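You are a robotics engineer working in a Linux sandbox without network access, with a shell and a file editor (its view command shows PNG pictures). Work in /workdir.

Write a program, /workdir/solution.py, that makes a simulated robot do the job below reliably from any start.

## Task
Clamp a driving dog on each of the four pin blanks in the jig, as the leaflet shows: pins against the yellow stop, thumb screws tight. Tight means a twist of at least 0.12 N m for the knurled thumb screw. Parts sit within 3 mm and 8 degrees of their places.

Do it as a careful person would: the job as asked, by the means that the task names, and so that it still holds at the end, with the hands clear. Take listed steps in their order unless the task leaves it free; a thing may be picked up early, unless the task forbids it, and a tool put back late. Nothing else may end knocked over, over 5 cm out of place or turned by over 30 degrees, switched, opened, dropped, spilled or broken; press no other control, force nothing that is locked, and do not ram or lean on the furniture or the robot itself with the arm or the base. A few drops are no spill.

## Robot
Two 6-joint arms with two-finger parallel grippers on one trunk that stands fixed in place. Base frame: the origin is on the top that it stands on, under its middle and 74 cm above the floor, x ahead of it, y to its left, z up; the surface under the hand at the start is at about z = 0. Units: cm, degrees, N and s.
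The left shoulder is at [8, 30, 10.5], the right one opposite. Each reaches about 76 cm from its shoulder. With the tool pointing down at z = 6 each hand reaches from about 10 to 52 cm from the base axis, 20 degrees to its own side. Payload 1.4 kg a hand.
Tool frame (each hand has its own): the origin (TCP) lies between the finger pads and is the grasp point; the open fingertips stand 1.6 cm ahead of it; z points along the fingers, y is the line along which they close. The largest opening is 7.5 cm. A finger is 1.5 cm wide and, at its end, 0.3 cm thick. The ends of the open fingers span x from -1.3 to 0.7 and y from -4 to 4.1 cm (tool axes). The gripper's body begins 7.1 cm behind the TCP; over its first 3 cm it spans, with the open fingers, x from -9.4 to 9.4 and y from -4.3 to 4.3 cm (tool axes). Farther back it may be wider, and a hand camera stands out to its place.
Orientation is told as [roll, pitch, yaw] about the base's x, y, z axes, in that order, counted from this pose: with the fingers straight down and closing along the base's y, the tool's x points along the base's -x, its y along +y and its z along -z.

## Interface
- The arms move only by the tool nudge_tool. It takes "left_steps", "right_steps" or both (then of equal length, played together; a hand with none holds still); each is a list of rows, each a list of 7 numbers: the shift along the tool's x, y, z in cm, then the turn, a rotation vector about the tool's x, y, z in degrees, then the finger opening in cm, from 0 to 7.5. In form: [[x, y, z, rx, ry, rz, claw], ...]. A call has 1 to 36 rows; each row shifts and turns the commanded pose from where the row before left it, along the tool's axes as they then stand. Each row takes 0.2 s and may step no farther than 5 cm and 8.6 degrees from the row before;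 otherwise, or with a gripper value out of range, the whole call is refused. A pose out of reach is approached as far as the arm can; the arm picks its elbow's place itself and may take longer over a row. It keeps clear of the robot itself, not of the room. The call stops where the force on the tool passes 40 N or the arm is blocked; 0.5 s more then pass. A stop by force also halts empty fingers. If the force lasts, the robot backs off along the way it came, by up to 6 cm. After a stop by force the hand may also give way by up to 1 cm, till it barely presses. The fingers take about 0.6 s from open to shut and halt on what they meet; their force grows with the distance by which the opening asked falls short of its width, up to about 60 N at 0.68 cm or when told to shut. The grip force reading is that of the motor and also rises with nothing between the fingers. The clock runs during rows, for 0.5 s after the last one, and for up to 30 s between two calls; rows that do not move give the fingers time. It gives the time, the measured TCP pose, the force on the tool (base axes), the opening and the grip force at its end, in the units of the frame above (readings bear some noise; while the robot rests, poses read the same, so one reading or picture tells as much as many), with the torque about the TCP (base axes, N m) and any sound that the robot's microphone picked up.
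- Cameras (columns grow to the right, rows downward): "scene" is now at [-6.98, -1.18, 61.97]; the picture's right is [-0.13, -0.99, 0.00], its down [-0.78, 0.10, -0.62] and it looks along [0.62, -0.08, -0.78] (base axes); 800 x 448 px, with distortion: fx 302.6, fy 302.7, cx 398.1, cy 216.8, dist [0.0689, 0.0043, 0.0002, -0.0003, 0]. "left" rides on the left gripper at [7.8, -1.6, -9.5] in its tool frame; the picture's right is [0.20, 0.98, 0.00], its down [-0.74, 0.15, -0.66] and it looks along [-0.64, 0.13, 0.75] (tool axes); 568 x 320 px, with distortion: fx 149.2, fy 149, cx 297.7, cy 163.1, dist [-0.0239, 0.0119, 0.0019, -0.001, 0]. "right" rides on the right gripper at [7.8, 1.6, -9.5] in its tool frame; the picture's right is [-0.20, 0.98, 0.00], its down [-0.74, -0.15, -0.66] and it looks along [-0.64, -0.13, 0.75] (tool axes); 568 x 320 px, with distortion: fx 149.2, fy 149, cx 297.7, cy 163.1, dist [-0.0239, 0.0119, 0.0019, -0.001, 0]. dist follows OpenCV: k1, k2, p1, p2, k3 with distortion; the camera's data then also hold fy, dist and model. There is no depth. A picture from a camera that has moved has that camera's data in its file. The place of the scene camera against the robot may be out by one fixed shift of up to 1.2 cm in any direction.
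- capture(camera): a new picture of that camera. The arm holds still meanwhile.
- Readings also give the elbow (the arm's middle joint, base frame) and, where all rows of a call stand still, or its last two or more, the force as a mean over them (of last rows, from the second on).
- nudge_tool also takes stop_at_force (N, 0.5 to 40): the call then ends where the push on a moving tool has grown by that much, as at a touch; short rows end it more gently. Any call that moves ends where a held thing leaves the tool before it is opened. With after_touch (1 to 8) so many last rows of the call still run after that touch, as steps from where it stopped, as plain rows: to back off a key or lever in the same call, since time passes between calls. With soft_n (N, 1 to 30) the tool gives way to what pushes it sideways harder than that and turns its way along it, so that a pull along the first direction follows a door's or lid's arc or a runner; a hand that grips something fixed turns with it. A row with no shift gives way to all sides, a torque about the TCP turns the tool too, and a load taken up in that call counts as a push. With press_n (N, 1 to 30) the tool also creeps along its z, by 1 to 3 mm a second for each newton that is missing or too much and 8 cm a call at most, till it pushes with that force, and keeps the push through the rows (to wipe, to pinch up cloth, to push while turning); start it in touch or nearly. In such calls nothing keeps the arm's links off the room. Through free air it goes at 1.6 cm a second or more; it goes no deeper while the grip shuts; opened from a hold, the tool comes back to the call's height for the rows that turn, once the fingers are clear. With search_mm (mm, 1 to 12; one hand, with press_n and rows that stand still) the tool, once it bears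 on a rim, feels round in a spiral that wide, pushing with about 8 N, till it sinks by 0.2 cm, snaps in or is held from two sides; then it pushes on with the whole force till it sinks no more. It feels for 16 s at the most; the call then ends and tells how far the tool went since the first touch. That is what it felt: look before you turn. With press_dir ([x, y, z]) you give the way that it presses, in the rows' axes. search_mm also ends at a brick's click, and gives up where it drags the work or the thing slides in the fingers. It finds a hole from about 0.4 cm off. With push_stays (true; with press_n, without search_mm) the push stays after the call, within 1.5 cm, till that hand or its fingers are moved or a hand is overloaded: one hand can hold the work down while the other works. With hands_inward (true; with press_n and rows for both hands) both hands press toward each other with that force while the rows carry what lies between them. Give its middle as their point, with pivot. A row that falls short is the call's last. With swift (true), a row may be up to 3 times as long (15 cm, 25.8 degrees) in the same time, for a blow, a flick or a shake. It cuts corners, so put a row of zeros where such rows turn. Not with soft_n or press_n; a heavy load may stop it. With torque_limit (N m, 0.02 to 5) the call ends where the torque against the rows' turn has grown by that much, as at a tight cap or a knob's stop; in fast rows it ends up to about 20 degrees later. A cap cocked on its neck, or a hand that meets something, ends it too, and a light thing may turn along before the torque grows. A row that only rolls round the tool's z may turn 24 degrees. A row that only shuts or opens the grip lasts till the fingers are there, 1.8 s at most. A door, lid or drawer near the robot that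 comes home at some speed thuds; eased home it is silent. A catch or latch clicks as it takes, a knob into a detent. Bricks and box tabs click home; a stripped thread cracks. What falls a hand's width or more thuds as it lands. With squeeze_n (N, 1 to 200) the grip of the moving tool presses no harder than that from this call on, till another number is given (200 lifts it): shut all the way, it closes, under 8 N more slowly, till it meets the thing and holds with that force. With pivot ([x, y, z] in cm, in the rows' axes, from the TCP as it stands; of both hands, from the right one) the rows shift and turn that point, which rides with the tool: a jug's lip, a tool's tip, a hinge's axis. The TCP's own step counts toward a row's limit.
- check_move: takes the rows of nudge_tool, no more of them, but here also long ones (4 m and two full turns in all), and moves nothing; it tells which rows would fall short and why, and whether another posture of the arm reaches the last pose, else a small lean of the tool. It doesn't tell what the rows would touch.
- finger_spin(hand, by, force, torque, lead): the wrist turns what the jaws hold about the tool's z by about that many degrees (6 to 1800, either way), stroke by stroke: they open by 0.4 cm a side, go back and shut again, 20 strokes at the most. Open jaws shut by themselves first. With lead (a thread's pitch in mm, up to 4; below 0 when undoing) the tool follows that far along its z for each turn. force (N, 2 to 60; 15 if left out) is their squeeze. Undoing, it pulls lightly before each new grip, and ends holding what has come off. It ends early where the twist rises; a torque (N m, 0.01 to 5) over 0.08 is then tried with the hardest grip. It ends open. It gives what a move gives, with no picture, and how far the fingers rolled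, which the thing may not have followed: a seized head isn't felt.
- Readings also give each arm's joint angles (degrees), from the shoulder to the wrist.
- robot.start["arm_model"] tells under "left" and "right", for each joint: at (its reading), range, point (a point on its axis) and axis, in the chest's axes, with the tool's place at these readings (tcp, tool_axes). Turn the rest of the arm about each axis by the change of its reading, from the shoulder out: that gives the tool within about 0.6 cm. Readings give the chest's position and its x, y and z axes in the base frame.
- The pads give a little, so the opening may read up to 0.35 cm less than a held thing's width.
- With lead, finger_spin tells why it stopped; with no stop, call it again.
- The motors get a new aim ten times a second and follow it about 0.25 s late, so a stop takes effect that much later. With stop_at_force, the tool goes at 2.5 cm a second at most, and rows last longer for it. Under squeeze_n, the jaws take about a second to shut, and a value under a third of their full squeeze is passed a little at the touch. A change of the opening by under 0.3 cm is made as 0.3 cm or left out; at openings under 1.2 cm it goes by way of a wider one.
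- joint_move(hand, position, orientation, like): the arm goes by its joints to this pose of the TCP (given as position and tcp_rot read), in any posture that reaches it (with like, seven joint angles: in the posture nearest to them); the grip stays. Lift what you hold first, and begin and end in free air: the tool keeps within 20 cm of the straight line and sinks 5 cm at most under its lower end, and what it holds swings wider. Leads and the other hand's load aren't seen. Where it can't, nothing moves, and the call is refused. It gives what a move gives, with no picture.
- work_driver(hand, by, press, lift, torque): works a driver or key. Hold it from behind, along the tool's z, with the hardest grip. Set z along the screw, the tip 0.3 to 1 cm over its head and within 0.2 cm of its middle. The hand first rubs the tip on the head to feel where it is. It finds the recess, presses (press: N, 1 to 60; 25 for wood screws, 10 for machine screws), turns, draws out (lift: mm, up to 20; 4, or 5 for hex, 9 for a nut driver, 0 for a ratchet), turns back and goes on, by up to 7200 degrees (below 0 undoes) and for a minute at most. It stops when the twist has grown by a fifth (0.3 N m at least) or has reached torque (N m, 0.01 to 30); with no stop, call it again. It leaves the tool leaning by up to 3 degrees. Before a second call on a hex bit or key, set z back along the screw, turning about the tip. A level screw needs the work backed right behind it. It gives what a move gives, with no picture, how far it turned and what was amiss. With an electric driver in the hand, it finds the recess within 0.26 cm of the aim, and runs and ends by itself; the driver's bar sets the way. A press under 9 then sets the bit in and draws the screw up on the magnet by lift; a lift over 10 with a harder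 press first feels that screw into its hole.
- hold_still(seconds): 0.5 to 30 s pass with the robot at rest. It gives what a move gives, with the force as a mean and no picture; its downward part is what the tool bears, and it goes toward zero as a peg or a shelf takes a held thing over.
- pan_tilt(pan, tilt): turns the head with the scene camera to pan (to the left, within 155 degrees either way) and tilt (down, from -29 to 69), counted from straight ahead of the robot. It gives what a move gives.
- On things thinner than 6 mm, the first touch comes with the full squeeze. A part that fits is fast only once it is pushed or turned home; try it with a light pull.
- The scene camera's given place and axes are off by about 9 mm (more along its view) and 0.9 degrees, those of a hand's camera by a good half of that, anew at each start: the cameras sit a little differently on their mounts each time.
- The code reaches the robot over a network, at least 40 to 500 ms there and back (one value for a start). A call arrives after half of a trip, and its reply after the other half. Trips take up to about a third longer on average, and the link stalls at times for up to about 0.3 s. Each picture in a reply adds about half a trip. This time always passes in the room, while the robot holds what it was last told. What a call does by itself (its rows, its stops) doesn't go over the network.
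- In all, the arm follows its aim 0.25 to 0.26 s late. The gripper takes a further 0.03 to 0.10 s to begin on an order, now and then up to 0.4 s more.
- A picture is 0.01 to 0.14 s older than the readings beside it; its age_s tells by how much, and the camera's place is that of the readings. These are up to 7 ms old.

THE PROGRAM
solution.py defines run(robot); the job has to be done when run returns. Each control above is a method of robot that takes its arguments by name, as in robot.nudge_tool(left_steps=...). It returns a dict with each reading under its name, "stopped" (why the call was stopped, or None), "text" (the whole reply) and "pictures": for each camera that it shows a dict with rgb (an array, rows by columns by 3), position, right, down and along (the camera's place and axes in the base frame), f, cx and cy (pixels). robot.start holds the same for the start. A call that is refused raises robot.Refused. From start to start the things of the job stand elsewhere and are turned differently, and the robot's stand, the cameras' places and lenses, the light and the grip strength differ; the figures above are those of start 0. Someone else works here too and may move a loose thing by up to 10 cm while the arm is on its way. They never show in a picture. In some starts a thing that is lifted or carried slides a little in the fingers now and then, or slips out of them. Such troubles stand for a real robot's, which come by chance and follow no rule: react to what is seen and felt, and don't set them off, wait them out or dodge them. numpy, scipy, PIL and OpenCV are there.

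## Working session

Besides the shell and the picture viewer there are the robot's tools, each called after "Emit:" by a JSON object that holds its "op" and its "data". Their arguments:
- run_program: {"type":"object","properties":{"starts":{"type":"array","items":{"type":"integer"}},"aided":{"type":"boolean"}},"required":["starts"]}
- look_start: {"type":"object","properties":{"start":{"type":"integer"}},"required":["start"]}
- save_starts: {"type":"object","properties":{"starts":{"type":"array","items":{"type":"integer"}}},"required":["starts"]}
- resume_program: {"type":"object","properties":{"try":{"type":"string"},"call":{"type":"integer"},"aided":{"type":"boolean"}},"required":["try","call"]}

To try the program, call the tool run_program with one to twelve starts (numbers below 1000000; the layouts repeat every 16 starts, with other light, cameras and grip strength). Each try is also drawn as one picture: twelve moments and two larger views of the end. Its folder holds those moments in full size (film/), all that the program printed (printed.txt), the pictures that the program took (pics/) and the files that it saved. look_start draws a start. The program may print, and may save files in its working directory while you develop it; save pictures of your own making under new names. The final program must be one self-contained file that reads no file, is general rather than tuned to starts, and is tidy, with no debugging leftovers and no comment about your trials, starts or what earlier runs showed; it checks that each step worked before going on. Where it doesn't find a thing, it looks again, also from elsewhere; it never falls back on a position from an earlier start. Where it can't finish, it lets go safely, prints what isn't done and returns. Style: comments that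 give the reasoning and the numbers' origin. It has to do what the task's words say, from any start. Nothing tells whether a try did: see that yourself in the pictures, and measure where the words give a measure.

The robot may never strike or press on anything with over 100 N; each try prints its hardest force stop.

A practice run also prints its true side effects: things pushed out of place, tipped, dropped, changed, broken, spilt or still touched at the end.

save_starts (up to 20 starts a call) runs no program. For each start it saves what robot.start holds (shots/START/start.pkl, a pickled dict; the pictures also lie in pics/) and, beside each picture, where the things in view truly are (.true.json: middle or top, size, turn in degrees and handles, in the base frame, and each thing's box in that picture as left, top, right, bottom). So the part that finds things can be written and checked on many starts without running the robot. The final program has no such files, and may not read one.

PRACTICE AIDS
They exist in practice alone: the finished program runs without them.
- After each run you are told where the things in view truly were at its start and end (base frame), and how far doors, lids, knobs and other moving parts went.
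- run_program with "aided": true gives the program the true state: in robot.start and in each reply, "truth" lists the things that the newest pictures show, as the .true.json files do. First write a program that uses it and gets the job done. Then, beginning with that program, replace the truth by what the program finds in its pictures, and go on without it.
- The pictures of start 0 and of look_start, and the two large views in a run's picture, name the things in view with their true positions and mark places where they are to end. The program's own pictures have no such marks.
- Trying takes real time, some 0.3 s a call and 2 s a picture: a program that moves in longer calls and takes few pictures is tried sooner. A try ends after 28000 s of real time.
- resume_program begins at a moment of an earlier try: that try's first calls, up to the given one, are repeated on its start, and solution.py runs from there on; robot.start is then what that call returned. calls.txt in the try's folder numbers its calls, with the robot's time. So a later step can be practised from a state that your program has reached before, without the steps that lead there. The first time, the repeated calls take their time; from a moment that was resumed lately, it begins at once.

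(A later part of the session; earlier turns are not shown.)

```bash
cd /workdir; cat src/a_*.py src/b_*.py src/c_*.py src/d_*.py
```

```text
"""Clamps a driving dog on each of four pin blanks, in the leaflet's order: dogs, pins, thumb screws.

The holes leave under a millimetre of room, while the arms read centimetres wrong and stick in
their joints. So the program keeps one estimate (a Kalman filter) of where each thing is and of how
each arm and camera errs, feeds it by fitting the things' outlines to the pictures, and steers the
joints with their friction allowed for. Units: cm, degrees, N. A pose is a 4 x 4 matrix.
"""
from contextlib import suppress

import cv2
import numpy as np
from scipy.fft import irfft2, rfft2
from scipy.optimize import linear_sum_assignment
from scipy.sparse.csgraph import dijkstra
from scipy.spatial.transform import Rotation


class Trouble(Exception):
    """A step did not work; the text says what was seen or felt."""


class Stopped(Trouble):
    """The robot did not carry a move through."""


class Missing(Trouble):
    def __init__(self, thing):
        super().__init__(f'the {thing.kind} is not seen where it should be')
        self.thing = thing


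# ---------------------------------------------------------------------------------- geometry

def frame(place=(0, 0, 0), axes=np.eye(3)):
    pose = np.eye(4)
    pose[:3, :3], pose[:3, 3] = axes, place
    return pose


def shift(x=0, y=0, z=0):
    return frame((x, y, z))


def turn(x=0, y=0, z=0):
    return step((0, 0, 0, x, y, z))


def step(move):
    """The pose reached by a shift (first three numbers) and a rotation vector (last three)."""
    return frame(move[:3], cv2.Rodrigues(np.radians(np.array(move[3:], float)))[0])


def inv(pose):
    return frame(-pose[:3, 3] @ pose[:3, :3], pose[:3, :3].T)


def gap(a, b):
    """The step, in a's axes, that leads from pose a to pose b."""
    d = inv(a) @ b
    return np.r_[d[:3, 3], Rotation.from_matrix(d[:3, :3]).as_rotvec(degrees=True)]


def apply(pose, points):
    return np.asarray(points) @ pose[:3, :3].T + pose[:3, 3]


def norm(v):
    return np.sqrt(np.einsum('...i,...i', v, v))


def unit(v):
    return v / (norm(v)[..., None] + 1e-12)


def angle(a, b):
    return np.degrees(np.arccos(np.clip(np.einsum('...i,...i', unit(a), unit(b)), -1, 1)))


def line(a, b, count):
    """Poses along the straight way from a to b, without a itself."""
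    return np.array([a @ step(gap(a, b) * k / count) for k in range(1, count + 1)])


UP = np.array([0., 0, 1])
DOWNWARD = np.diag([-1., 1, -1, 1])  # the tool's pose at roll = pitch = yaw = 0


# -------------------------------------------------------------------------------- kinematics

JOINTS = [0, 1, 3, 4, 5, 6]  # of the seven angles in a reading, the third never moves
SQUARE = np.array([0., 0, 90, 0, 90, 0])  # upper arm upright, forearm and tool straight ahead
TIP = 1.6  # the fingertips stand this far ahead of the TCP


def hand_balls():
    """Balls that fill the gripper, as (x, y, z, radius, finger) with the fingers shut.

    A finger is a wedge whose outline was measured in the hand cameras' pictures; the body's
    sizes are those of the robot's description.
    """
    balls = []
    for z in (1.45, 1, .5, 0, -.6, -1.3, -2.1, -3, -4, -5, -6.2):
        back = np.interp(-z, (-1.6, 3.7, 4.8), (-.8, -4.6, -9.4))
        front = np.interp(-z, (-1.6, 1.3), (.5, .7))
        radius = np.interp(-z, (-1.6, 1.3, 5), (.15, .4, 1.35))
        count = int((front - back - 2 * radius) / max(.6, 1.5 * radius)) + 2
        for x in np.linspace(back + radius, front - radius, count):
            balls += [(x, side * radius, z, radius, side) for side in (-1, 1)]
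    balls += [(x, y, -8.3, 1.5, 0) for x in (-8, -5.6, -3.2, -.7) for y in (-2.9, 0, 2.9)]
    balls += [(-4.4, 0, z, 3.3, 0) for z in (-11, -14, -17)]
    return np.array(balls + [(-8, 0, -10, 1.6, 0)])


HAND_BALLS = hand_balls()
# (link, ahead of the base axis, height, radius) in the square posture, from the scene pictures
LINK_BALLS = np.array(
    [(0, 0, 3, 4.6), (0, 1, 9.5, 5), (1, 2, 16, 3.6), (1, 2, 21, 3.6), (1, 2, 26, 4),
     (1, 2, 31, 5), (1, 2, 37, 5.5), (2, 5, 43, 5.8), (2, 12, 44, 4.5), (2, 17, 44, 4.2),
     (2, 22, 44, 4.2), (2, 27, 43.5, 4.5), (3, 30, 46, 4), (3, 34, 48.5, 3.8)])


class Chain:
    """One arm as its motors see it: poses from joint angles and back, for many at once."""

    def __init__(self, start, side):
        model = start['arm_model'][side]
        chest = frame(start['chest position'], np.transpose(start['chest axes']))
        self.low, self.high = np.array(model['range'], float)[JOINTS].T
        self.zero = np.array(model['at'])[JOINTS]
        self.points = apply(chest, model['point'])[JOINTS]
        self.axes = unit(np.array(model['axis'])[JOINTS] @ chest[:3, :3].T)
        axes = Rotation.from_matrix(np.transpose(model['tool_axes'])).as_matrix()
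        self.tcp = chest @ frame(model['tcp'], axes)
        # Counted from the square posture, the links' lengths can be read off directly.
        self.points, self.axes, self.tcp = self.joints(SQUARE)
        self.zero = SQUARE
        self.base = self.points[0]

    def links(self, q):
        """How each link has moved from the posture self.zero."""
        a = np.radians(q - self.zero)[..., None, None]
        k = np.cross(np.eye(3), self.axes[:, None])
        links = np.zeros(a.shape[:-2] + (4, 4))
        links[..., :3, :3] = np.eye(3) + np.sin(a) * k + (1 - np.cos(a)) * (k @ k)
        links[..., :3, 3] = self.points - (links[..., :3, :3] @ self.points[..., None])[..., 0]
        links[..., 3, 3] = 1
        for j in range(1, 6):
            links[..., j, :, :] = links[..., j - 1, :, :] @ links[..., j, :, :]
        return links

    def tool(self, q):
        return self.links(q)[..., 5, :, :] @ self.tcp

    def joints(self, q):
        """Each joint's point and axis, and the tool's pose."""
        links = self.links(q)
        points = (links[:, :3, :3] @ self.points[..., None])[..., 0] + links[:, :3, 3]
        return points, (links[:, :3, :3] @ self.axes[..., None])[..., 0], links[5] @ self.tcp

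    def jacobian(self, q):
        """The tool's step, in its own axes, for a degree of each joint."""
        points, axes, tool = self.joints(q)
        moves = np.radians(np.cross(axes, tool[:3, 3] - points))
        return np.c_[moves @ tool[:3, :3], axes @ tool[:3, :3]].T

    def solve(self, poses):
        """Elbow-up joint angles for the poses; NaN beyond the arm's length."""
        shoulder, elbow, wrist, crossing = self.points[1:5].copy()
        crossing[2] = self.points[5, 2]  # where the last two joints' axes meet
        upper, fore, neck = norm(elbow - shoulder), norm(wrist - elbow), crossing[0] - wrist[0]
        w = poses[..., :3, :3] @ apply(inv(self.tcp), crossing) + poses[..., :3, 3] - self.base
        swing = np.arctan2(w[..., 1], w[..., 0])
        a = poses[..., :3, :3] @ self.tcp[:3, :3].T
        c, s = np.cos(swing)[..., None], np.sin(swing)[..., None]
        ahead, aside = c * a[..., 0, :] + s * a[..., 1, :], c * a[..., 1, :] - s * a[..., 0, :]
        pitch = np.arctan2(-a[..., 2, 0], ahead[..., 0])
        yaw = np.arcsin(np.clip(aside[..., 0], -1, 1))
        roll = np.arctan2(-aside[..., 2], aside[..., 1])
        r = norm(w[..., :2]) - neck * np.cos(pitch) - (shoulder - self.base)[0]
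        z = w[..., 2] + neck * np.sin(pitch) - (shoulder - self.base)[2]
        bend = (r * r + z * z - upper ** 2 - fore ** 2) / (2 * upper * fore)
        bend = np.arccos(np.where(abs(bend) < 1, bend, np.nan))
        lean = np.arctan2(r, z) - np.arctan2(fore * np.sin(bend), upper + fore * np.cos(bend))
        bend = bend + np.arcsin((wrist - elbow)[2] / fore) - np.pi / 2
        q = np.stack([swing, lean, bend, pitch - lean - bend, yaw, roll], -1)
        return SQUARE + np.degrees(q) * np.sign(self.axes.sum(1))

    def margin(self, q):
        """Degrees left to the nearest limit.

        The elbow is kept from straightening (at 14) and the shoulder from leaning far back,
        where no camera has looked.
        """
        low = np.maximum(self.low, (-180, -45, 20, -180, 10, -180))
        return np.nan_to_num(np.minimum(q - low, self.high - q).min(-1), nan=-99)

    def balls(self, q, hand):
        """Centres of the link balls and then of the hand's balls, for each posture in q."""
        links = self.links(q)
        own = links[..., LINK_BALLS[:, 0].astype(int), :3, :]
        x, y = self.base[0] + LINK_BALLS[:, 1:2], self.base[1]
        arm = own[..., 0] * x + own[..., 1] * y + own[..., 2] * LINK_BALLS[:, 2:3] + own[..., 3]
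        tool = links[..., 5, :, :] @ self.tcp
        held = hand[:, :3] @ np.swapaxes(tool[..., :3, :3], -1, -2) + tool[..., None, :3, 3]
        return np.concatenate([arm, held], -2), np.r_[LINK_BALLS[:, 3], hand[:, 3]]


# ------------------------------------------------------------------------------------ shapes
# All sizes were measured by fitting these outlines to close pictures from several sides.

class Shape:
    """Edges for the cameras to find, convex lumps that hide things, and bounds for the arms."""

    def __init__(self):
        self.edges, self.lumps, self.bounds = [], [], []

    @staticmethod
    def layout(outline, level, axis):
        points = np.full((len(outline), 3), float(level))
        points[:, [(axis + 1) % 3, (axis + 2) % 3]] = outline
        return points

    def prism(self, outline, low, high, axis=2, smooth=False, lumps=(slice(None),), foot=True):
        """An anticlockwise outline drawn out along an axis.

        A smooth side shows only as a silhouette. lumps splits a hollow outline into convex parts.
        Without foot, the lower edges are left out: they are lost in shadow or in the next part.
        """
        a, b, end = self.layout(outline, low, axis), self.layout(outline, high, axis), np.eye(3)[axis]
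        sides = unit(np.cross(np.roll(a, -1, 0) - a, end))
        for i in range(len(a)):
            self.edges += [(b[i - 1], b[i], sides[i - 1], end, False),
                           (a[i], b[i], sides[i - 1], sides[i], smooth)]
            if foot:
                self.edges.append((a[i - 1], a[i], sides[i - 1], -end, False))
        for part in lumps:
            sides = unit(np.cross(np.roll(a[part], -1, 0) - a[part], end))
            self.lumps.append(np.c_[np.r_[sides, [end, -end]],
                                    np.r_[(sides * a[part]).sum(1), high, -low]])
        axes = np.roll(np.eye(3), 2 - axis, 1)
        corner, far = a.min(0), b.max(0)
        self.bounds.append((frame((corner + far) / 2, axes), (far - corner) @ axes / 2, smooth))
        return self

    def box(self, x0, x1, y0, y1, z0, z1, **options):
        return self.prism([(x0, y0), (x1, y0), (x1, y1), (x0, y1)], z0, z1, **options)

    @staticmethod
    def circle(middle, radius, count):
        t = (np.arange(count) + .5) * 2 * np.pi / count
        return middle + radius * (1 + 3.3 / count ** 2) * np.c_[np.cos(t), np.sin(t)]

    def rod(self, radius, low, high, axis=2, middle=(0, 0), **options):
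        return self.prism(self.circle(middle, radius, 24), low, high, axis, True, **options)

    def rim(self, radius, level, axis=2, middle=(0, 0), facing=1):
        """The mouth of a hole."""
        a, out = self.layout(self.circle(middle, radius, 16), level, axis), np.eye(3)[axis] * facing
        self.edges += [(a[i - 1], a[i], out, out, False) for i in range(16)]
        return self

    def done(self):
        """Packs the lists into arrays and lays points 1.2 mm apart along the edges."""
        a, b, self.face1, self.face2, self.smooth = map(np.array, zip(*self.edges))
        counts = np.ceil(norm(b - a) / .12).astype(int)
        self.owner = np.repeat(np.arange(len(a)), counts)
        along = np.concatenate([(np.arange(n) + .5) / n for n in counts])[:, None]
        self.points = a[self.owner] + along * (b - a)[self.owner]
        self.strides = ((b - a) / counts[:, None])[self.owner]
        self.middles = (a + b) / 2
        self.planes = np.concatenate(self.lumps)
        self.first = np.cumsum([0] + [len(lump) for lump in self.lumps[:-1]])
        corner, far = np.r_[a, b].min(0), np.r_[a, b].max(0)
        self.hull = (frame((corner + far) / 2), (far - corner) / 2, False)
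        return self

    def hides(self, eye, points):
        """Whether the sight lines from eye to the points pass through the shape."""
        rise = (points - eye) @ self.planes[:, :3].T + 1e-9
        reach = (self.planes[:, 3] - .03 - self.planes[:, :3] @ eye) / rise
        enter = np.maximum.reduceat(np.where(rise < 0, reach, 0), self.first, 1)
        leave = np.minimum.reduceat(np.where(rise > 0, reach, 1), self.first, 1)
        return (enter < leave).any(1)


# The jig's origin is on the table under the middle of the row of holes; x points to the stop.
STATIONS = (-10.5, -3.5, 3.5, 10.5)
RAIL_TOP, STOP_FACE, AXIS_HEIGHT = 4.02, 2.13, 5.64
V_BLOCKS, V_HALF = (-10.6, -3.4), .7


def jig_shape():
    jig = Shape().box(-12.71, 3.25, -15.86, 15.86, 0, .86, foot=False)
    jig.box(-1.19, 1.23, -12.98, 12.98, .86, RAIL_TOP).box(STOP_FACE, 3.12, -12.96, 12.96, .86, 6.34)
    cheek = np.array([(RAIL_TOP, .775), (4.49, .775), (4.86, .924), (4.86, 1.21), (RAIL_TOP, 1.21)])
    vee = np.array([(0, .86), (1.49, .86), (1.49, 6.05), (1.24, 6.05), (0, 4.815),
                    (-1.24, 6.05), (-1.49, 6.05), (-1.49, .86)])
    for y in STATIONS:
        jig.prism(cheek, y - 1.4, y + 1.4, 1).prism(cheek[::-1] * (1, -1), y - 1.4, y + 1.4, 1)
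        jig.rim(.37, RAIL_TOP, middle=(0, y))
        for x in V_BLOCKS:
            jig.prism(vee + (y, 0), x - V_HALF, x + V_HALF, 0, lumps=(slice(5), [4, 5, 6, 7, 0]))
    return jig.done()


# A dog's origin is the middle of its ring, x along the bore, z toward the threaded boss.
BOSS_TOP, TAIL = 1.9, 4.6
# A screw's origin is the middle of its head, a pin's its own middle with x along it.
HEAD_RADIUS, HEAD_HALF, SHANK = 1.09, .5, 2.3
PIN_RADIUS, PIN_HALF = .6, 7.5


def dog_shape():
    dog = Shape().rod(1.7, -.69, .69, 0).rim(.78, .69, 0).rim(.78, -.69, 0, facing=-1)
    dog.rod(.65, 1.4, BOSS_TOP, foot=False).rim(.3, BOSS_TOP)
    return dog.rod(.3, -TAIL, -1.5).done()


def rest_shape():
    rest = Shape()
    for side in (-1, 1):
        y0, y1 = sorted((3.43 * side, 5. * side))
        rest.box(-8.2, 8.2, y0, y1, 0, 2)
        for x in np.add.outer(PIN_PLACES, (-1.035, 1.035)).ravel():
            rest.box(x - .345, x + .345, y0, y1, 2, 2.68, foot=False)
        rest.box(7.4 * side - .8, 7.4 * side + .8, -3.43, 3.43, 0, .8)
    return rest.done()


def sheet_at(height):
    """How far behind its easel's middle the leaflet is at a height: it leans back by 30 degrees."""
    return height * .571 - 9.9


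def leaflet_shape():
    """An A3 sheet on an easel. Only the sheet is sought; the easel is given its full width."""
    low, high = (sheet_at(.4), .4), (sheet_at(26.1), 26.1)
    sheet = Shape().prism([low, (low[0] + .3, .3), (high[0] + .3, 26), high], -21.2, 21.2, 0)
    corners = np.array([(-21.2, *low), (21.2, *low), (21.2, *high), (-21.2, *high)])
    front = np.array([0, -.87, .5])
    sheet.edges = [(corners[i - 1], corners[i], front, -front, False) for i in range(4)]
    sheet.bounds = [(shift(0, sheet_at(13.2), 13.2) @ turn(-30), np.array([21.2, .3, 15]), False),
                    (shift(0, 5.5, 10) @ turn(20), np.array([21.2, .3, 10.6]), False),
                    (shift(0, 0, .3), np.array([21.2, 9.65, .3]), False)]
    return sheet.done()


PIN_PLACES = (-6.3, -2.1, 2.1, 6.3)
SHAPES = {
    'jig': jig_shape(),
    'leaflet': leaflet_shape(),
    'dog': dog_shape(),
    'pin': Shape().rod(PIN_RADIUS, .06 - PIN_HALF, PIN_HALF - .06, 0).done(),
    'screw': Shape().rod(HEAD_RADIUS, -HEAD_HALF, HEAD_HALF).rod(.3, -SHANK, -.4).done(),
    'dog block': Shape().box(-5.75, 5.75, -5.25, 5.25, 0, 2.8).done(),
    'pin rest': rest_shape(),
    'screw block': Shape().box(-4.5, 4.5, -4.5, 4.5, 0, 1.72).done(),
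}
STORES = {'dog': 'dog block', 'pin': 'pin rest', 'screw': 'screw block'}
# where the parts wait in their stores
PLACES = {
    'dog': [shift(x, y, 5) @ turn(z=90) for x in (-3.2, 3.2) for y in (-3.2, 3.2)],
    'pin': [shift(x, 0, 2.6) @ turn(z=90) for x in PIN_PLACES],
    'screw': [shift(x, y, 2.7) for x in (-2.6, 2.6) for y in (-2.6, 2.6)],
}
# balls (x, y, z, radius) round a part that is carried
PART_BALLS = {
    'dog': np.array([(0, 0, 0, 1.8)] + [(0, 0, z, .35) for z in np.linspace(-TAIL + .3, -2, 4)]),
    'pin': np.array([(x, 0, 0, .7) for x in np.linspace(-7, 7, 13)]),
    'screw': np.array([(0, 0, 0, 1.2), (0, 0, .3 - SHANK, .35)]),
}


# ------------------------------------------------------------------------------- the estimate

class Belief:
    """A Kalman filter over all unknown errors. It also stands for the base frame."""

    def __init__(self):
        self.x, self.cov = np.zeros(0), np.zeros((0, 0))

    def pose(self):
        return np.eye(4)

    def unknowns(self):
        return np.zeros(0, int)

    def add(self, spread):
        index = np.arange(len(spread)) + len(self.x)
        self.x, self.cov = np.pad(self.x, (0, len(index))), np.pad(self.cov, (0, len(index)))
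        self.loosen(index, spread)
        return index

    def loosen(self, index, spread):
        self.cov[index, index] += np.square(spread)

    def relation(self, a, b):
        """b's pose in a's frame, the unknowns that bear on it, and its step for each of them."""
        index = np.setxor1d(a.unknowns(), b.unknowns())
        pose, slopes = inv(a.pose()) @ b.pose(), []
        for i in index:
            self.x[i] += 1e-4
            d = inv(a.pose() @ pose) @ b.pose() * 1e4
            self.x[i] -= 1e-4
            slopes.append([*d[:3, 3], *np.degrees([d[2, 1], d[0, 2], d[1, 0]])])
        return pose, index, np.transpose(slopes)

    def expect(self, a, b):
        """b's pose in a's frame and the covariance of its error, in b's axes."""
        pose, index, slopes = self.relation(a, b)
        return pose, slopes @ self.cov[np.ix_(index, index)] @ slopes.T + 1e-6 * np.eye(6)

    def learn(self, a, b, pose, weight, pull=np.zeros(6)):
        """Takes in a measurement of b's pose in a's frame.

        It comes as the curvature (weight) and slope (pull) of its log likelihood at pose, so
        that it may leave some directions open. The second round mends the linearisation.
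        """
        before = self.x.copy()
        for _ in range(2):
            now, index, slopes = self.relation(a, b)
            cross = self.cov[:, index] @ slopes.T
            gain = cross @ np.linalg.inv(np.eye(6) + weight @ slopes @ cross[index])
            miss = slopes @ (self.x - before)[index] - gap(pose, now)
            self.x = before + gain @ (weight @ miss + pull)
        self.cov -= gain @ weight @ cross.T
        self.cov = (self.cov + self.cov.T) / 2


class Thing:
    """Something rigid whose pose on its parent (the table, a store, a hand) is uncertain."""

    def __init__(self, belief, kind, parent=None, pose=np.eye(4), spread=np.zeros(6)):
        self.belief, self.kind, self.shape = belief, kind, SHAPES.get(kind)
        self.index = belief.add(np.zeros(6))
        self.put(parent, pose, spread)

    def put(self, parent, pose, spread):
        """Forgets what was known; with no parent, the thing's place is unknown."""
        self.parent, self.nominal = parent, pose
        self.belief.x[self.index] = self.belief.cov[self.index] = self.belief.cov[:, self.index] = 0
        self.loosen(spread)

    def loosen(self, spread):
        self.belief.loosen(self.index, spread)

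    def pass_to(self, parent, spread, snap=None):
        """Changes the parent and keeps what is known of the pose.

        snap turns that pose into the one that the new parent enforces, and also gives the
        directions (rows of steps) in which it does.
        """
        pose, index, slopes = self.belief.relation(parent, self)
        if snap:
            pose, fixed = snap(pose)
            slopes = slopes - fixed.T @ fixed @ slopes
        cov = self.belief.cov
        cross = slopes @ cov[index]
        cross[:, self.index] = cross[:, index] @ slopes.T
        cov[self.index], cov[:, self.index] = cross, cross.T
        self.parent, self.nominal, self.belief.x[self.index] = parent, pose, 0
        self.loosen(spread)

    def local(self):
        return self.nominal @ step(self.belief.x[self.index])

    def pose(self):
        return self.parent.pose() @ self.local()

    def unknowns(self):
        return np.r_[self.parent.unknowns(), self.index]

    def known(self):
        return self.parent is not None and (not isinstance(self.parent, Thing) or self.parent.known())
```

```bash
cd /workdir; cat src/e_*.py src/f_*.py
```

```text
# ------------------------------------------------------------------------------------ seeing

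BINS = 8  # edge directions are told apart in steps of 22.5 degrees


def ramp(value, zero, one):
    return np.clip((value - zero) / (one - zero), 0, 1).astype(np.float32)


def sample(image, pixels, method=cv2.INTER_LINEAR):
    return cv2.remap(image, pixels.astype(np.float32), None, method)


def shadowed(eye, points, centres, radii):
    """Whether the sight lines from eye to the points pass through any of the balls."""
    rays, centres = points - eye, centres - eye
    dots, lengths = rays @ centres.T, norm(rays)[:, None] ** 2
    t = np.clip(dots / lengths, 0, 1)
    return (norm(centres) ** 2 - t * (2 * dots - t * lengths) < radii ** 2).any(1)


class Fit:
    """An outline laid on a picture: its pose before the camera and how well the edges agree."""
    pose, weight, pull = np.eye(4), np.zeros((6, 6)), np.zeros(6)
    count, quality, surprise = 0, 0., 0.

    def merit(self):
        """Edges found beyond the third that clutter yields by chance, less the prior's doubt."""
        return (self.quality - .3) * self.count - self.surprise / 2


class View:
    """One picture, with the camera that took it and whatever may stand in its way."""

    def __init__(self, picture, eye, things, balls):
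        self.eye, self.belief, self.things, self.balls = eye, eye.belief, things, balls
        self.focal = np.array([picture['f'], picture['fy']])
        self.centre, self.lens = np.array([picture['cx'], picture['cy']]), picture['dist']
        image = picture['rgb'].astype(np.float32)
        self.size = np.array(image.shape[1::-1])
        # Exposure differs between cameras, so all are brought to one brightness.
        self.image = image * (130 / np.percentile(image[::4, ::4].mean(2), 70)).astype(np.float32)
        self.nearest = None

    def pixels(self, points):
        p = points[..., :2] / np.maximum(points[..., 2:], .1)
        r = np.minimum(norm(p)[..., None] ** 2, 9)
        k1, k2, p1, p2, k3 = self.lens
        skew = np.array([p2, p1])
        bent = p * (1 + r * (k1 + r * (k2 + r * k3)) + 2 * (p @ skew)[..., None]) + r * skew
        return bent * self.focal + self.centre

    def framed(self, points, border=3):
        uv = self.pixels(points)
        return (points[..., 2] > 1) & ((uv > border) & (uv < self.size - 1 - border)).all(-1)

    def outline(self, group, spacing=3.):
        """Visible points, some pixels apart, on a group's edges, in its first member's frame."""
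        camera, home = self.eye.pose(), inv(group[0].pose())
        points, strides = [], []
        for thing in group:
            shape, pose = thing.shape, thing.pose()
            seen = inv(camera) @ pose
            sight = inv(seen)[:3, 3] - shape.middles
            one, two = (sight * shape.face1).sum(1) > 0, (sight * shape.face2).sum(1) > 0
            facing = np.where(shape.smooth, one ^ two, one | two)[shape.owner]
            p, s = shape.points[facing], shape.strides[facing]
            inside = self.framed(apply(seen, p))
            p, s = p[inside], s[inside]
            run = np.cumsum(norm(self.pixels(apply(seen, p + s)) - self.pixels(apply(seen, p))))
            kept = np.diff(run // spacing, prepend=0) > 0
            points.append(apply(pose, p[kept]))
            strides.append(s[kept] @ pose[:3, :3].T)
        points, strides = np.concatenate(points), np.concatenate(strides)
        if group[0].kind != 'fingers':
            free = ~self.hidden(points)
            points, strides = points[free], strides[free]
        return apply(home, points), strides @ home[:3, :3].T

    def hidden(self, points):
        eye = self.eye.pose()[:3, 3]
        hidden = shadowed(eye, points, *self.balls)
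        for thing in self.things:
            if thing.known():
                pose, (middle, half, _) = thing.pose(), thing.shape.hull
                near = ~hidden & shadowed(eye, points, (pose @ middle)[None, :3, 3], norm(half))
                if near.any():
                    hidden[near] = thing.shape.hides(apply(inv(pose), eye), apply(inv(pose), points[near]))
        return hidden

    def project(self, pose, points, strides):
        """Pixels, directions across the edges, and the pixels' motion for each step of the pose."""
        uv = self.pixels(apply(pose, points))
        across = unit(self.pixels(apply(pose, points + strides / 10)) - uv)[:, ::-1] * (-1, 1)
        flow = [self.pixels(apply(pose @ step(d), points)) - uv for d in np.eye(6) * 1e-3]
        return uv, across, np.stack(flow, -1) * 1e3

    def edge_table(self):
        """For each direction and pixel, the nearest edge pixel that runs about that way."""
        if self.nearest is None:
            soft = cv2.GaussianBlur(self.image, (0, 0), .7)
            gx, gy = cv2.Sobel(soft, -1, 1, 0), cv2.Sobel(soft, -1, 0, 1)
            edges = cv2.Canny(gx.astype(np.int16), gy.astype(np.int16), 25, 50, L2gradient=True) > 0
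            twice = np.arctan2(2 * (gx * gy).sum(2), (gx * gx - gy * gy).sum(2))
            tables = []
            for k in range(BINS):
                chosen = edges & (np.cos(twice - 2 * np.pi * k / BINS) > .7)
                chosen[0, 0] = True
                _, label = cv2.distanceTransformWithLabels(
                    (~chosen).astype(np.uint8), cv2.DIST_L2, 5, labelType=cv2.DIST_LABEL_PIXEL)
                tables.append(np.argwhere(chosen)[:, ::-1].astype(np.int16)[label - 1])
            self.nearest = np.array(tables)
        return self.nearest

    def search(self, pose, cov, points, strides):
        """Steps from the expected pose that lay the outline on edges, the best few first.

        Thousands of draws from the prior are ranked by their distance to like edges, and the
        best of them are pulled onto those edges.
        """
        thin = slice(None, None, len(points) // 160 + 1)
        uv, across, flow = self.project(pose, points[thin], strides[thin])
        slopes = np.einsum('ni,nik->nk', across, flow)
        doubt = np.sqrt(np.einsum('nik,kl,nil', flow, cov, flow) / len(uv))
        if doubt < 1.2:
            return [np.zeros(6)]
        kind = np.rint(np.arctan2(across[:, 1], across[:, 0]) * BINS / np.pi).astype(int) % BINS
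        firm = np.linalg.inv(cov)

        def misses(moves):
            turned = Rotation.from_rotvec(moves[:, 3:], degrees=True).as_matrix()
            at = self.pixels(apply(pose, points[thin] @ turned.transpose(0, 2, 1) + moves[:, None, :3]))
            cell = np.clip(np.rint(at), 0, self.size - 1).astype(int)
            return self.edge_table()[kind, cell[..., 1], cell[..., 0]] - at

        def ranked(moves, reach):
            near = np.exp(-.5 * (norm(misses(moves)) / reach) ** 2).sum(1)
            return moves[np.argsort(.25 * ((moves @ firm) * moves).sum(1) - near)]

        draws = np.random.default_rng(0).normal(size=(int(min(3000, 100 + 30 * doubt ** 2)), 6))
        draws[0] = 0
        reach = np.clip(doubt / 3, 1.5, 5)
        moves = ranked(1.3 * draws @ np.linalg.cholesky(cov).T, reach)[:120]
        for reach in np.geomspace(reach * 1.5, 1.2, 8):
            miss = misses(moves)
            weighted = (1 + (norm(miss) / reach) ** 2)[..., None] ** -2 * slopes / reach ** 2
            pull = np.einsum('hnk,hn->hk', weighted, (miss * across).sum(2)) - moves @ firm
            curve = weighted.transpose(0, 2, 1) @ slopes + firm
            moves = moves + np.linalg.solve(curve, pull[..., None])[..., 0]
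        best = []
        for move in ranked(moves, 1):
            if len(best) < 3 and all(norm(flow @ (move - other)).mean() > 1.5 for other in best):
                best.append(move)
        return best

    def edges_near(self, uv, across, reach):
        """Offset across each point to the likeliest edge, to a fraction of a pixel, and its strength."""
        offsets = np.arange(-np.ceil(reach) - 1, np.ceil(reach) + 1.1, .5)
        comb, along = uv[:, None] + offsets[:, None] * across[:, None], across[:, None, ::-1] * (1, -1)
        before, on, after = (sample(self.image, comb + k * along, cv2.INTER_CUBIC) for k in (-1, 0, 1))
        profile = (before + on + after) / 3
        slope = norm(profile[:, 2:] - profile[:, :-2])
        left, mid, right = slope[:, :-2], slope[:, 1:-1], slope[:, 2:]
        peak = (mid >= left) & (mid > right)
        offset = offsets[2:-2] + peak * .25 * (right - left) / np.maximum(2 * mid - left - right, 1e-6)
        # A slope of 10 grey levels a pixel counts half; so does an edge that crosses at 30 degrees.
        askew = norm(after - before)[:, 2:-2] / 2
        strength = peak * mid ** 2 / (mid ** 2 + 3 * askew ** 2 + 100)
        pick = np.arange(len(uv)), np.argmax(strength * np.exp(-(offset / reach) ** 2), 1)
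        return offset[pick], strength[pick]

    def refine(self, expected, cov, move, points, strides):
        fit, firm = Fit(), np.linalg.inv(cov)
        fit.pose = expected @ step(move)
        for reach in (2.5, 2, 1.5, 1.5):
            uv, across, flow = self.project(fit.pose, points, strides)
            offset, strength = self.edges_near(uv, across, reach)
            strength = strength * self.framed(apply(fit.pose, points))
            slopes, move = np.einsum('ni,nik->nk', across, flow), np.zeros(6)
            for scale in (.7, .5, .35, .35):
                # Neighbouring points err alike, so each counts as if it were good to 0.7 pixels.
                trust = strength / (1 + ((offset - slopes @ move) / (reach * scale)) ** 2) ** 2 / .5
                fit.weight = (slopes.T * trust) @ slopes
                pull = slopes.T @ (trust * offset) - firm @ gap(expected, fit.pose)
                move = np.linalg.solve(fit.weight + firm, pull)
            fit.pose, offset = fit.pose @ step(move), offset - slopes @ move
        fit.pull, moved = slopes.T @ (trust * offset), gap(expected, fit.pose)
        fit.count, fit.surprise = len(uv), moved @ firm @ moved
        fit.quality = np.mean(ramp(strength, .15, .6) * (abs(offset) < .7))
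        return fit

    def fit(self, group):
        """Fits the outline of things that move as one, starting from what is believed of the first."""
        points, strides = self.outline(group)
        if len(points) < 12:
            return Fit()
        expected, cov = self.belief.expect(self.eye, group[0])
        return max((self.refine(expected, cov, move, points, strides)
                    for move in self.search(expected, cov, points, strides)), key=Fit.merit)

    def accept(self, thing, fit):
        # However many edges agree, the shapes themselves are only true to 0.1 mm and 0.05 degrees.
        floor = np.linalg.inv(np.eye(6) + fit.weight * np.repeat((.01, .05), 3) ** 2)
        self.belief.learn(self.eye, thing, fit.pose, floor @ fit.weight, floor @ fit.pull)


CELL = .4
TABLE_X, TABLE_Y = np.arange(-6, 102, CELL), np.arange(-84, 60, CELL)  # all that the arms can reach
TABLE = np.dstack(np.broadcast_arrays(TABLE_X[:, None], TABLE_Y, 0))
PADDED = (320, 384)


class TopView:
    """A picture laid out flat at a given height, to find things wherever they stand.

    Colours are taken as log ratios against the table's wood, which cancels the light's cast.
    """

    def __init__(self, view):
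        self.view = view
        logs = np.log(cv2.GaussianBlur(view.image, (0, 0), .7) + 8)
        red, green, blue = cv2.split(logs)
        self.colours = np.dstack([logs.mean(2), red - blue, green - (red + blue) / 2])
        flat, seen = self.flat(0)
        near = norm(TABLE - (25, -15, 0)) < 40  # the table before the robot
        wood = flat[(seen > 0) & near]
        wood = wood[wood[:, 1] > .1]
        self.colours -= np.median(wood, 0) if len(wood) else (4.8, .4, .04)

    def flat(self, height):
        camera = self.view.eye.pose()
        grid = TABLE + UP * height
        points = apply(inv(camera), grid)
        coarse = grid[1::3, 1::3]
        seen = self.view.framed(points[1::3, 1::3])
        seen[seen] = ~self.view.hidden(coarse[seen])
        return sample(self.colours, self.view.pixels(points)), np.kron(seen, np.ones((3, 3), np.float32))

    def layer(self, name, height):
        """The spectrum of a colour's evidence: from -1 to 1, and 0 where the table isn't seen."""
        flat, seen = self.flat(height)
        light, warm, green = cv2.split(flat)
        if name == 'lines':  # twice the direction across the edges, as cosine and sine
            soft = cv2.GaussianBlur(light, (0, 0), .5)
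            slope = cv2.Sobel(soft, -1, 0, 1) + 1j * cv2.Sobel(soft, -1, 1, 0)
            twice = slope ** 2 / (abs(slope) ** 2 + .5)
            return rfft2(np.float32([twice.real, twice.imag]) * seen, PADDED)
        yes = {'blue': ramp(warm, -.4, -.6),
               'yellow': ramp(warm, .1, .35) * ramp(green, .08, .16),
               'white': ramp(light, 0, .25) * ramp(warm, -.15, -.27),
               'dark': ramp(light, -.35, -.8),
               'grey': ramp(warm, -.03, -.25)}[name]
        return rfft2((2 * yes - 1) * seen, PADDED)

    def candidates(self, marks, yaws, doubt):
        """The best poses on the table for a pattern of marks, as (score, pose), best first.

        A mark is (colour, height, points, weight); a full match scores about 1. What is taken
        off for an unlikely place is in doubt, and for an unlikely turn in yaws, as (yaw, doubt).
        """
        layers = {key: self.layer(*key) for key in {mark[:2] for mark in marks}}
        best, best_yaw = np.full(doubt.shape, -9.), 0
        for yaw, odd in yaws:
            kernels, spectrum = {key: np.zeros(PADDED, np.float32) for key in layers}, 0
            for name, height, points, weight in marks:
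                cells = np.rint(points @ turn(z=yaw)[:2, :2].T / CELL).astype(int)
                np.add.at(kernels[name, height], tuple(-cells.T), weight / len(cells))
            for key, layer in layers.items():
                if key[0] == 'lines':
                    layer = np.tensordot(np.float32(turn(z=2 * yaw)[:2, 0]), layer, 1)
                spectrum = spectrum + layer * rfft2(kernels[key])
            score = irfft2(spectrum, PADDED)[:len(TABLE_X), :len(TABLE_Y)] - doubt - odd
            best_yaw, best = np.where(score > best, yaw, best_yaw), np.maximum(best, score)
        while True:
            i, j = np.unravel_index(best.argmax(), best.shape)
            yield best[i, j], shift(TABLE_X[i], TABLE_Y[j]) @ turn(z=best_yaw[i, j])
            best[max(i - 8, 0):i + 9, max(j - 8, 0):j + 9] = -9


def patch(x0, x1, y0, y1):
    return np.mgrid[x0:x1 + .01:.25, y0:y1 + .01:.25].reshape(2, -1).T


def band(inner, outer):
    points = patch(-outer, outer, -outer, outer)
    return points[(norm(points) >= inner) & (norm(points) <= outer)]


def pattern(kind, places):
    """Marks by which a thing shows from above; places are the poses of the parts that it holds."""
    def around(points):
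        return np.concatenate([points + place[:2, 3] for place in places])

    if kind == 'jig':
        border = np.r_[patch(-15.5, -14, -16, 16), patch(-13, 3, 17, 18.5), patch(-13, 3, -18.5, -17)]
        return [('blue', .9, patch(-12.5, 0, -15.5, 15.5), .5), ('blue', .9, border, -.2),
                ('yellow', 5.3, patch(2.2, 3, -12.5, 12.5), .3)]
    if kind == 'leaflet':
        def strips(name, height, weight, *spans):
            y = sheet_at(height)
            return name, height, np.concatenate([patch(*span, y, y) for span in spans]), weight

        sides = (-25, -22), (22, 25)
        return [strips('white', 1, .15, (-20, 20)), strips('white', 11, .15, (-20, 20)),
                strips('white', 22, .15, (-20, 20)), strips('white', 29, -.1, (-20, 20)),
                strips('white', 1, -.05, *sides), strips('white', 11, -.05, *sides),
                strips('white', 22, -.05, *sides), ('white', 1, patch(-20, 20, -14, -11.5), -.1),
                strips('blue', 16.5, .08, (-17, -11)), strips('blue', 5.4, .12, (-3, 3), (9, 19))]
    if kind == 'pin rest':
        return [('lines', 2.6, around(patch(-.6, .6, -7, 7)), 2),
                ('lines', 2.6, around(np.r_[patch(1.8, 2.4, -7, 7), patch(-2.4, -1.8, -7, 7)]), -2)]
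    name, height, size = ('grey', 5.3, 1) if kind == 'dog block' else ('dark', 2.9, .8)
    return [(name, height, around(band(0, size)), .5), (name, height, around(band(2.2, 3.1)), -.5)]
```

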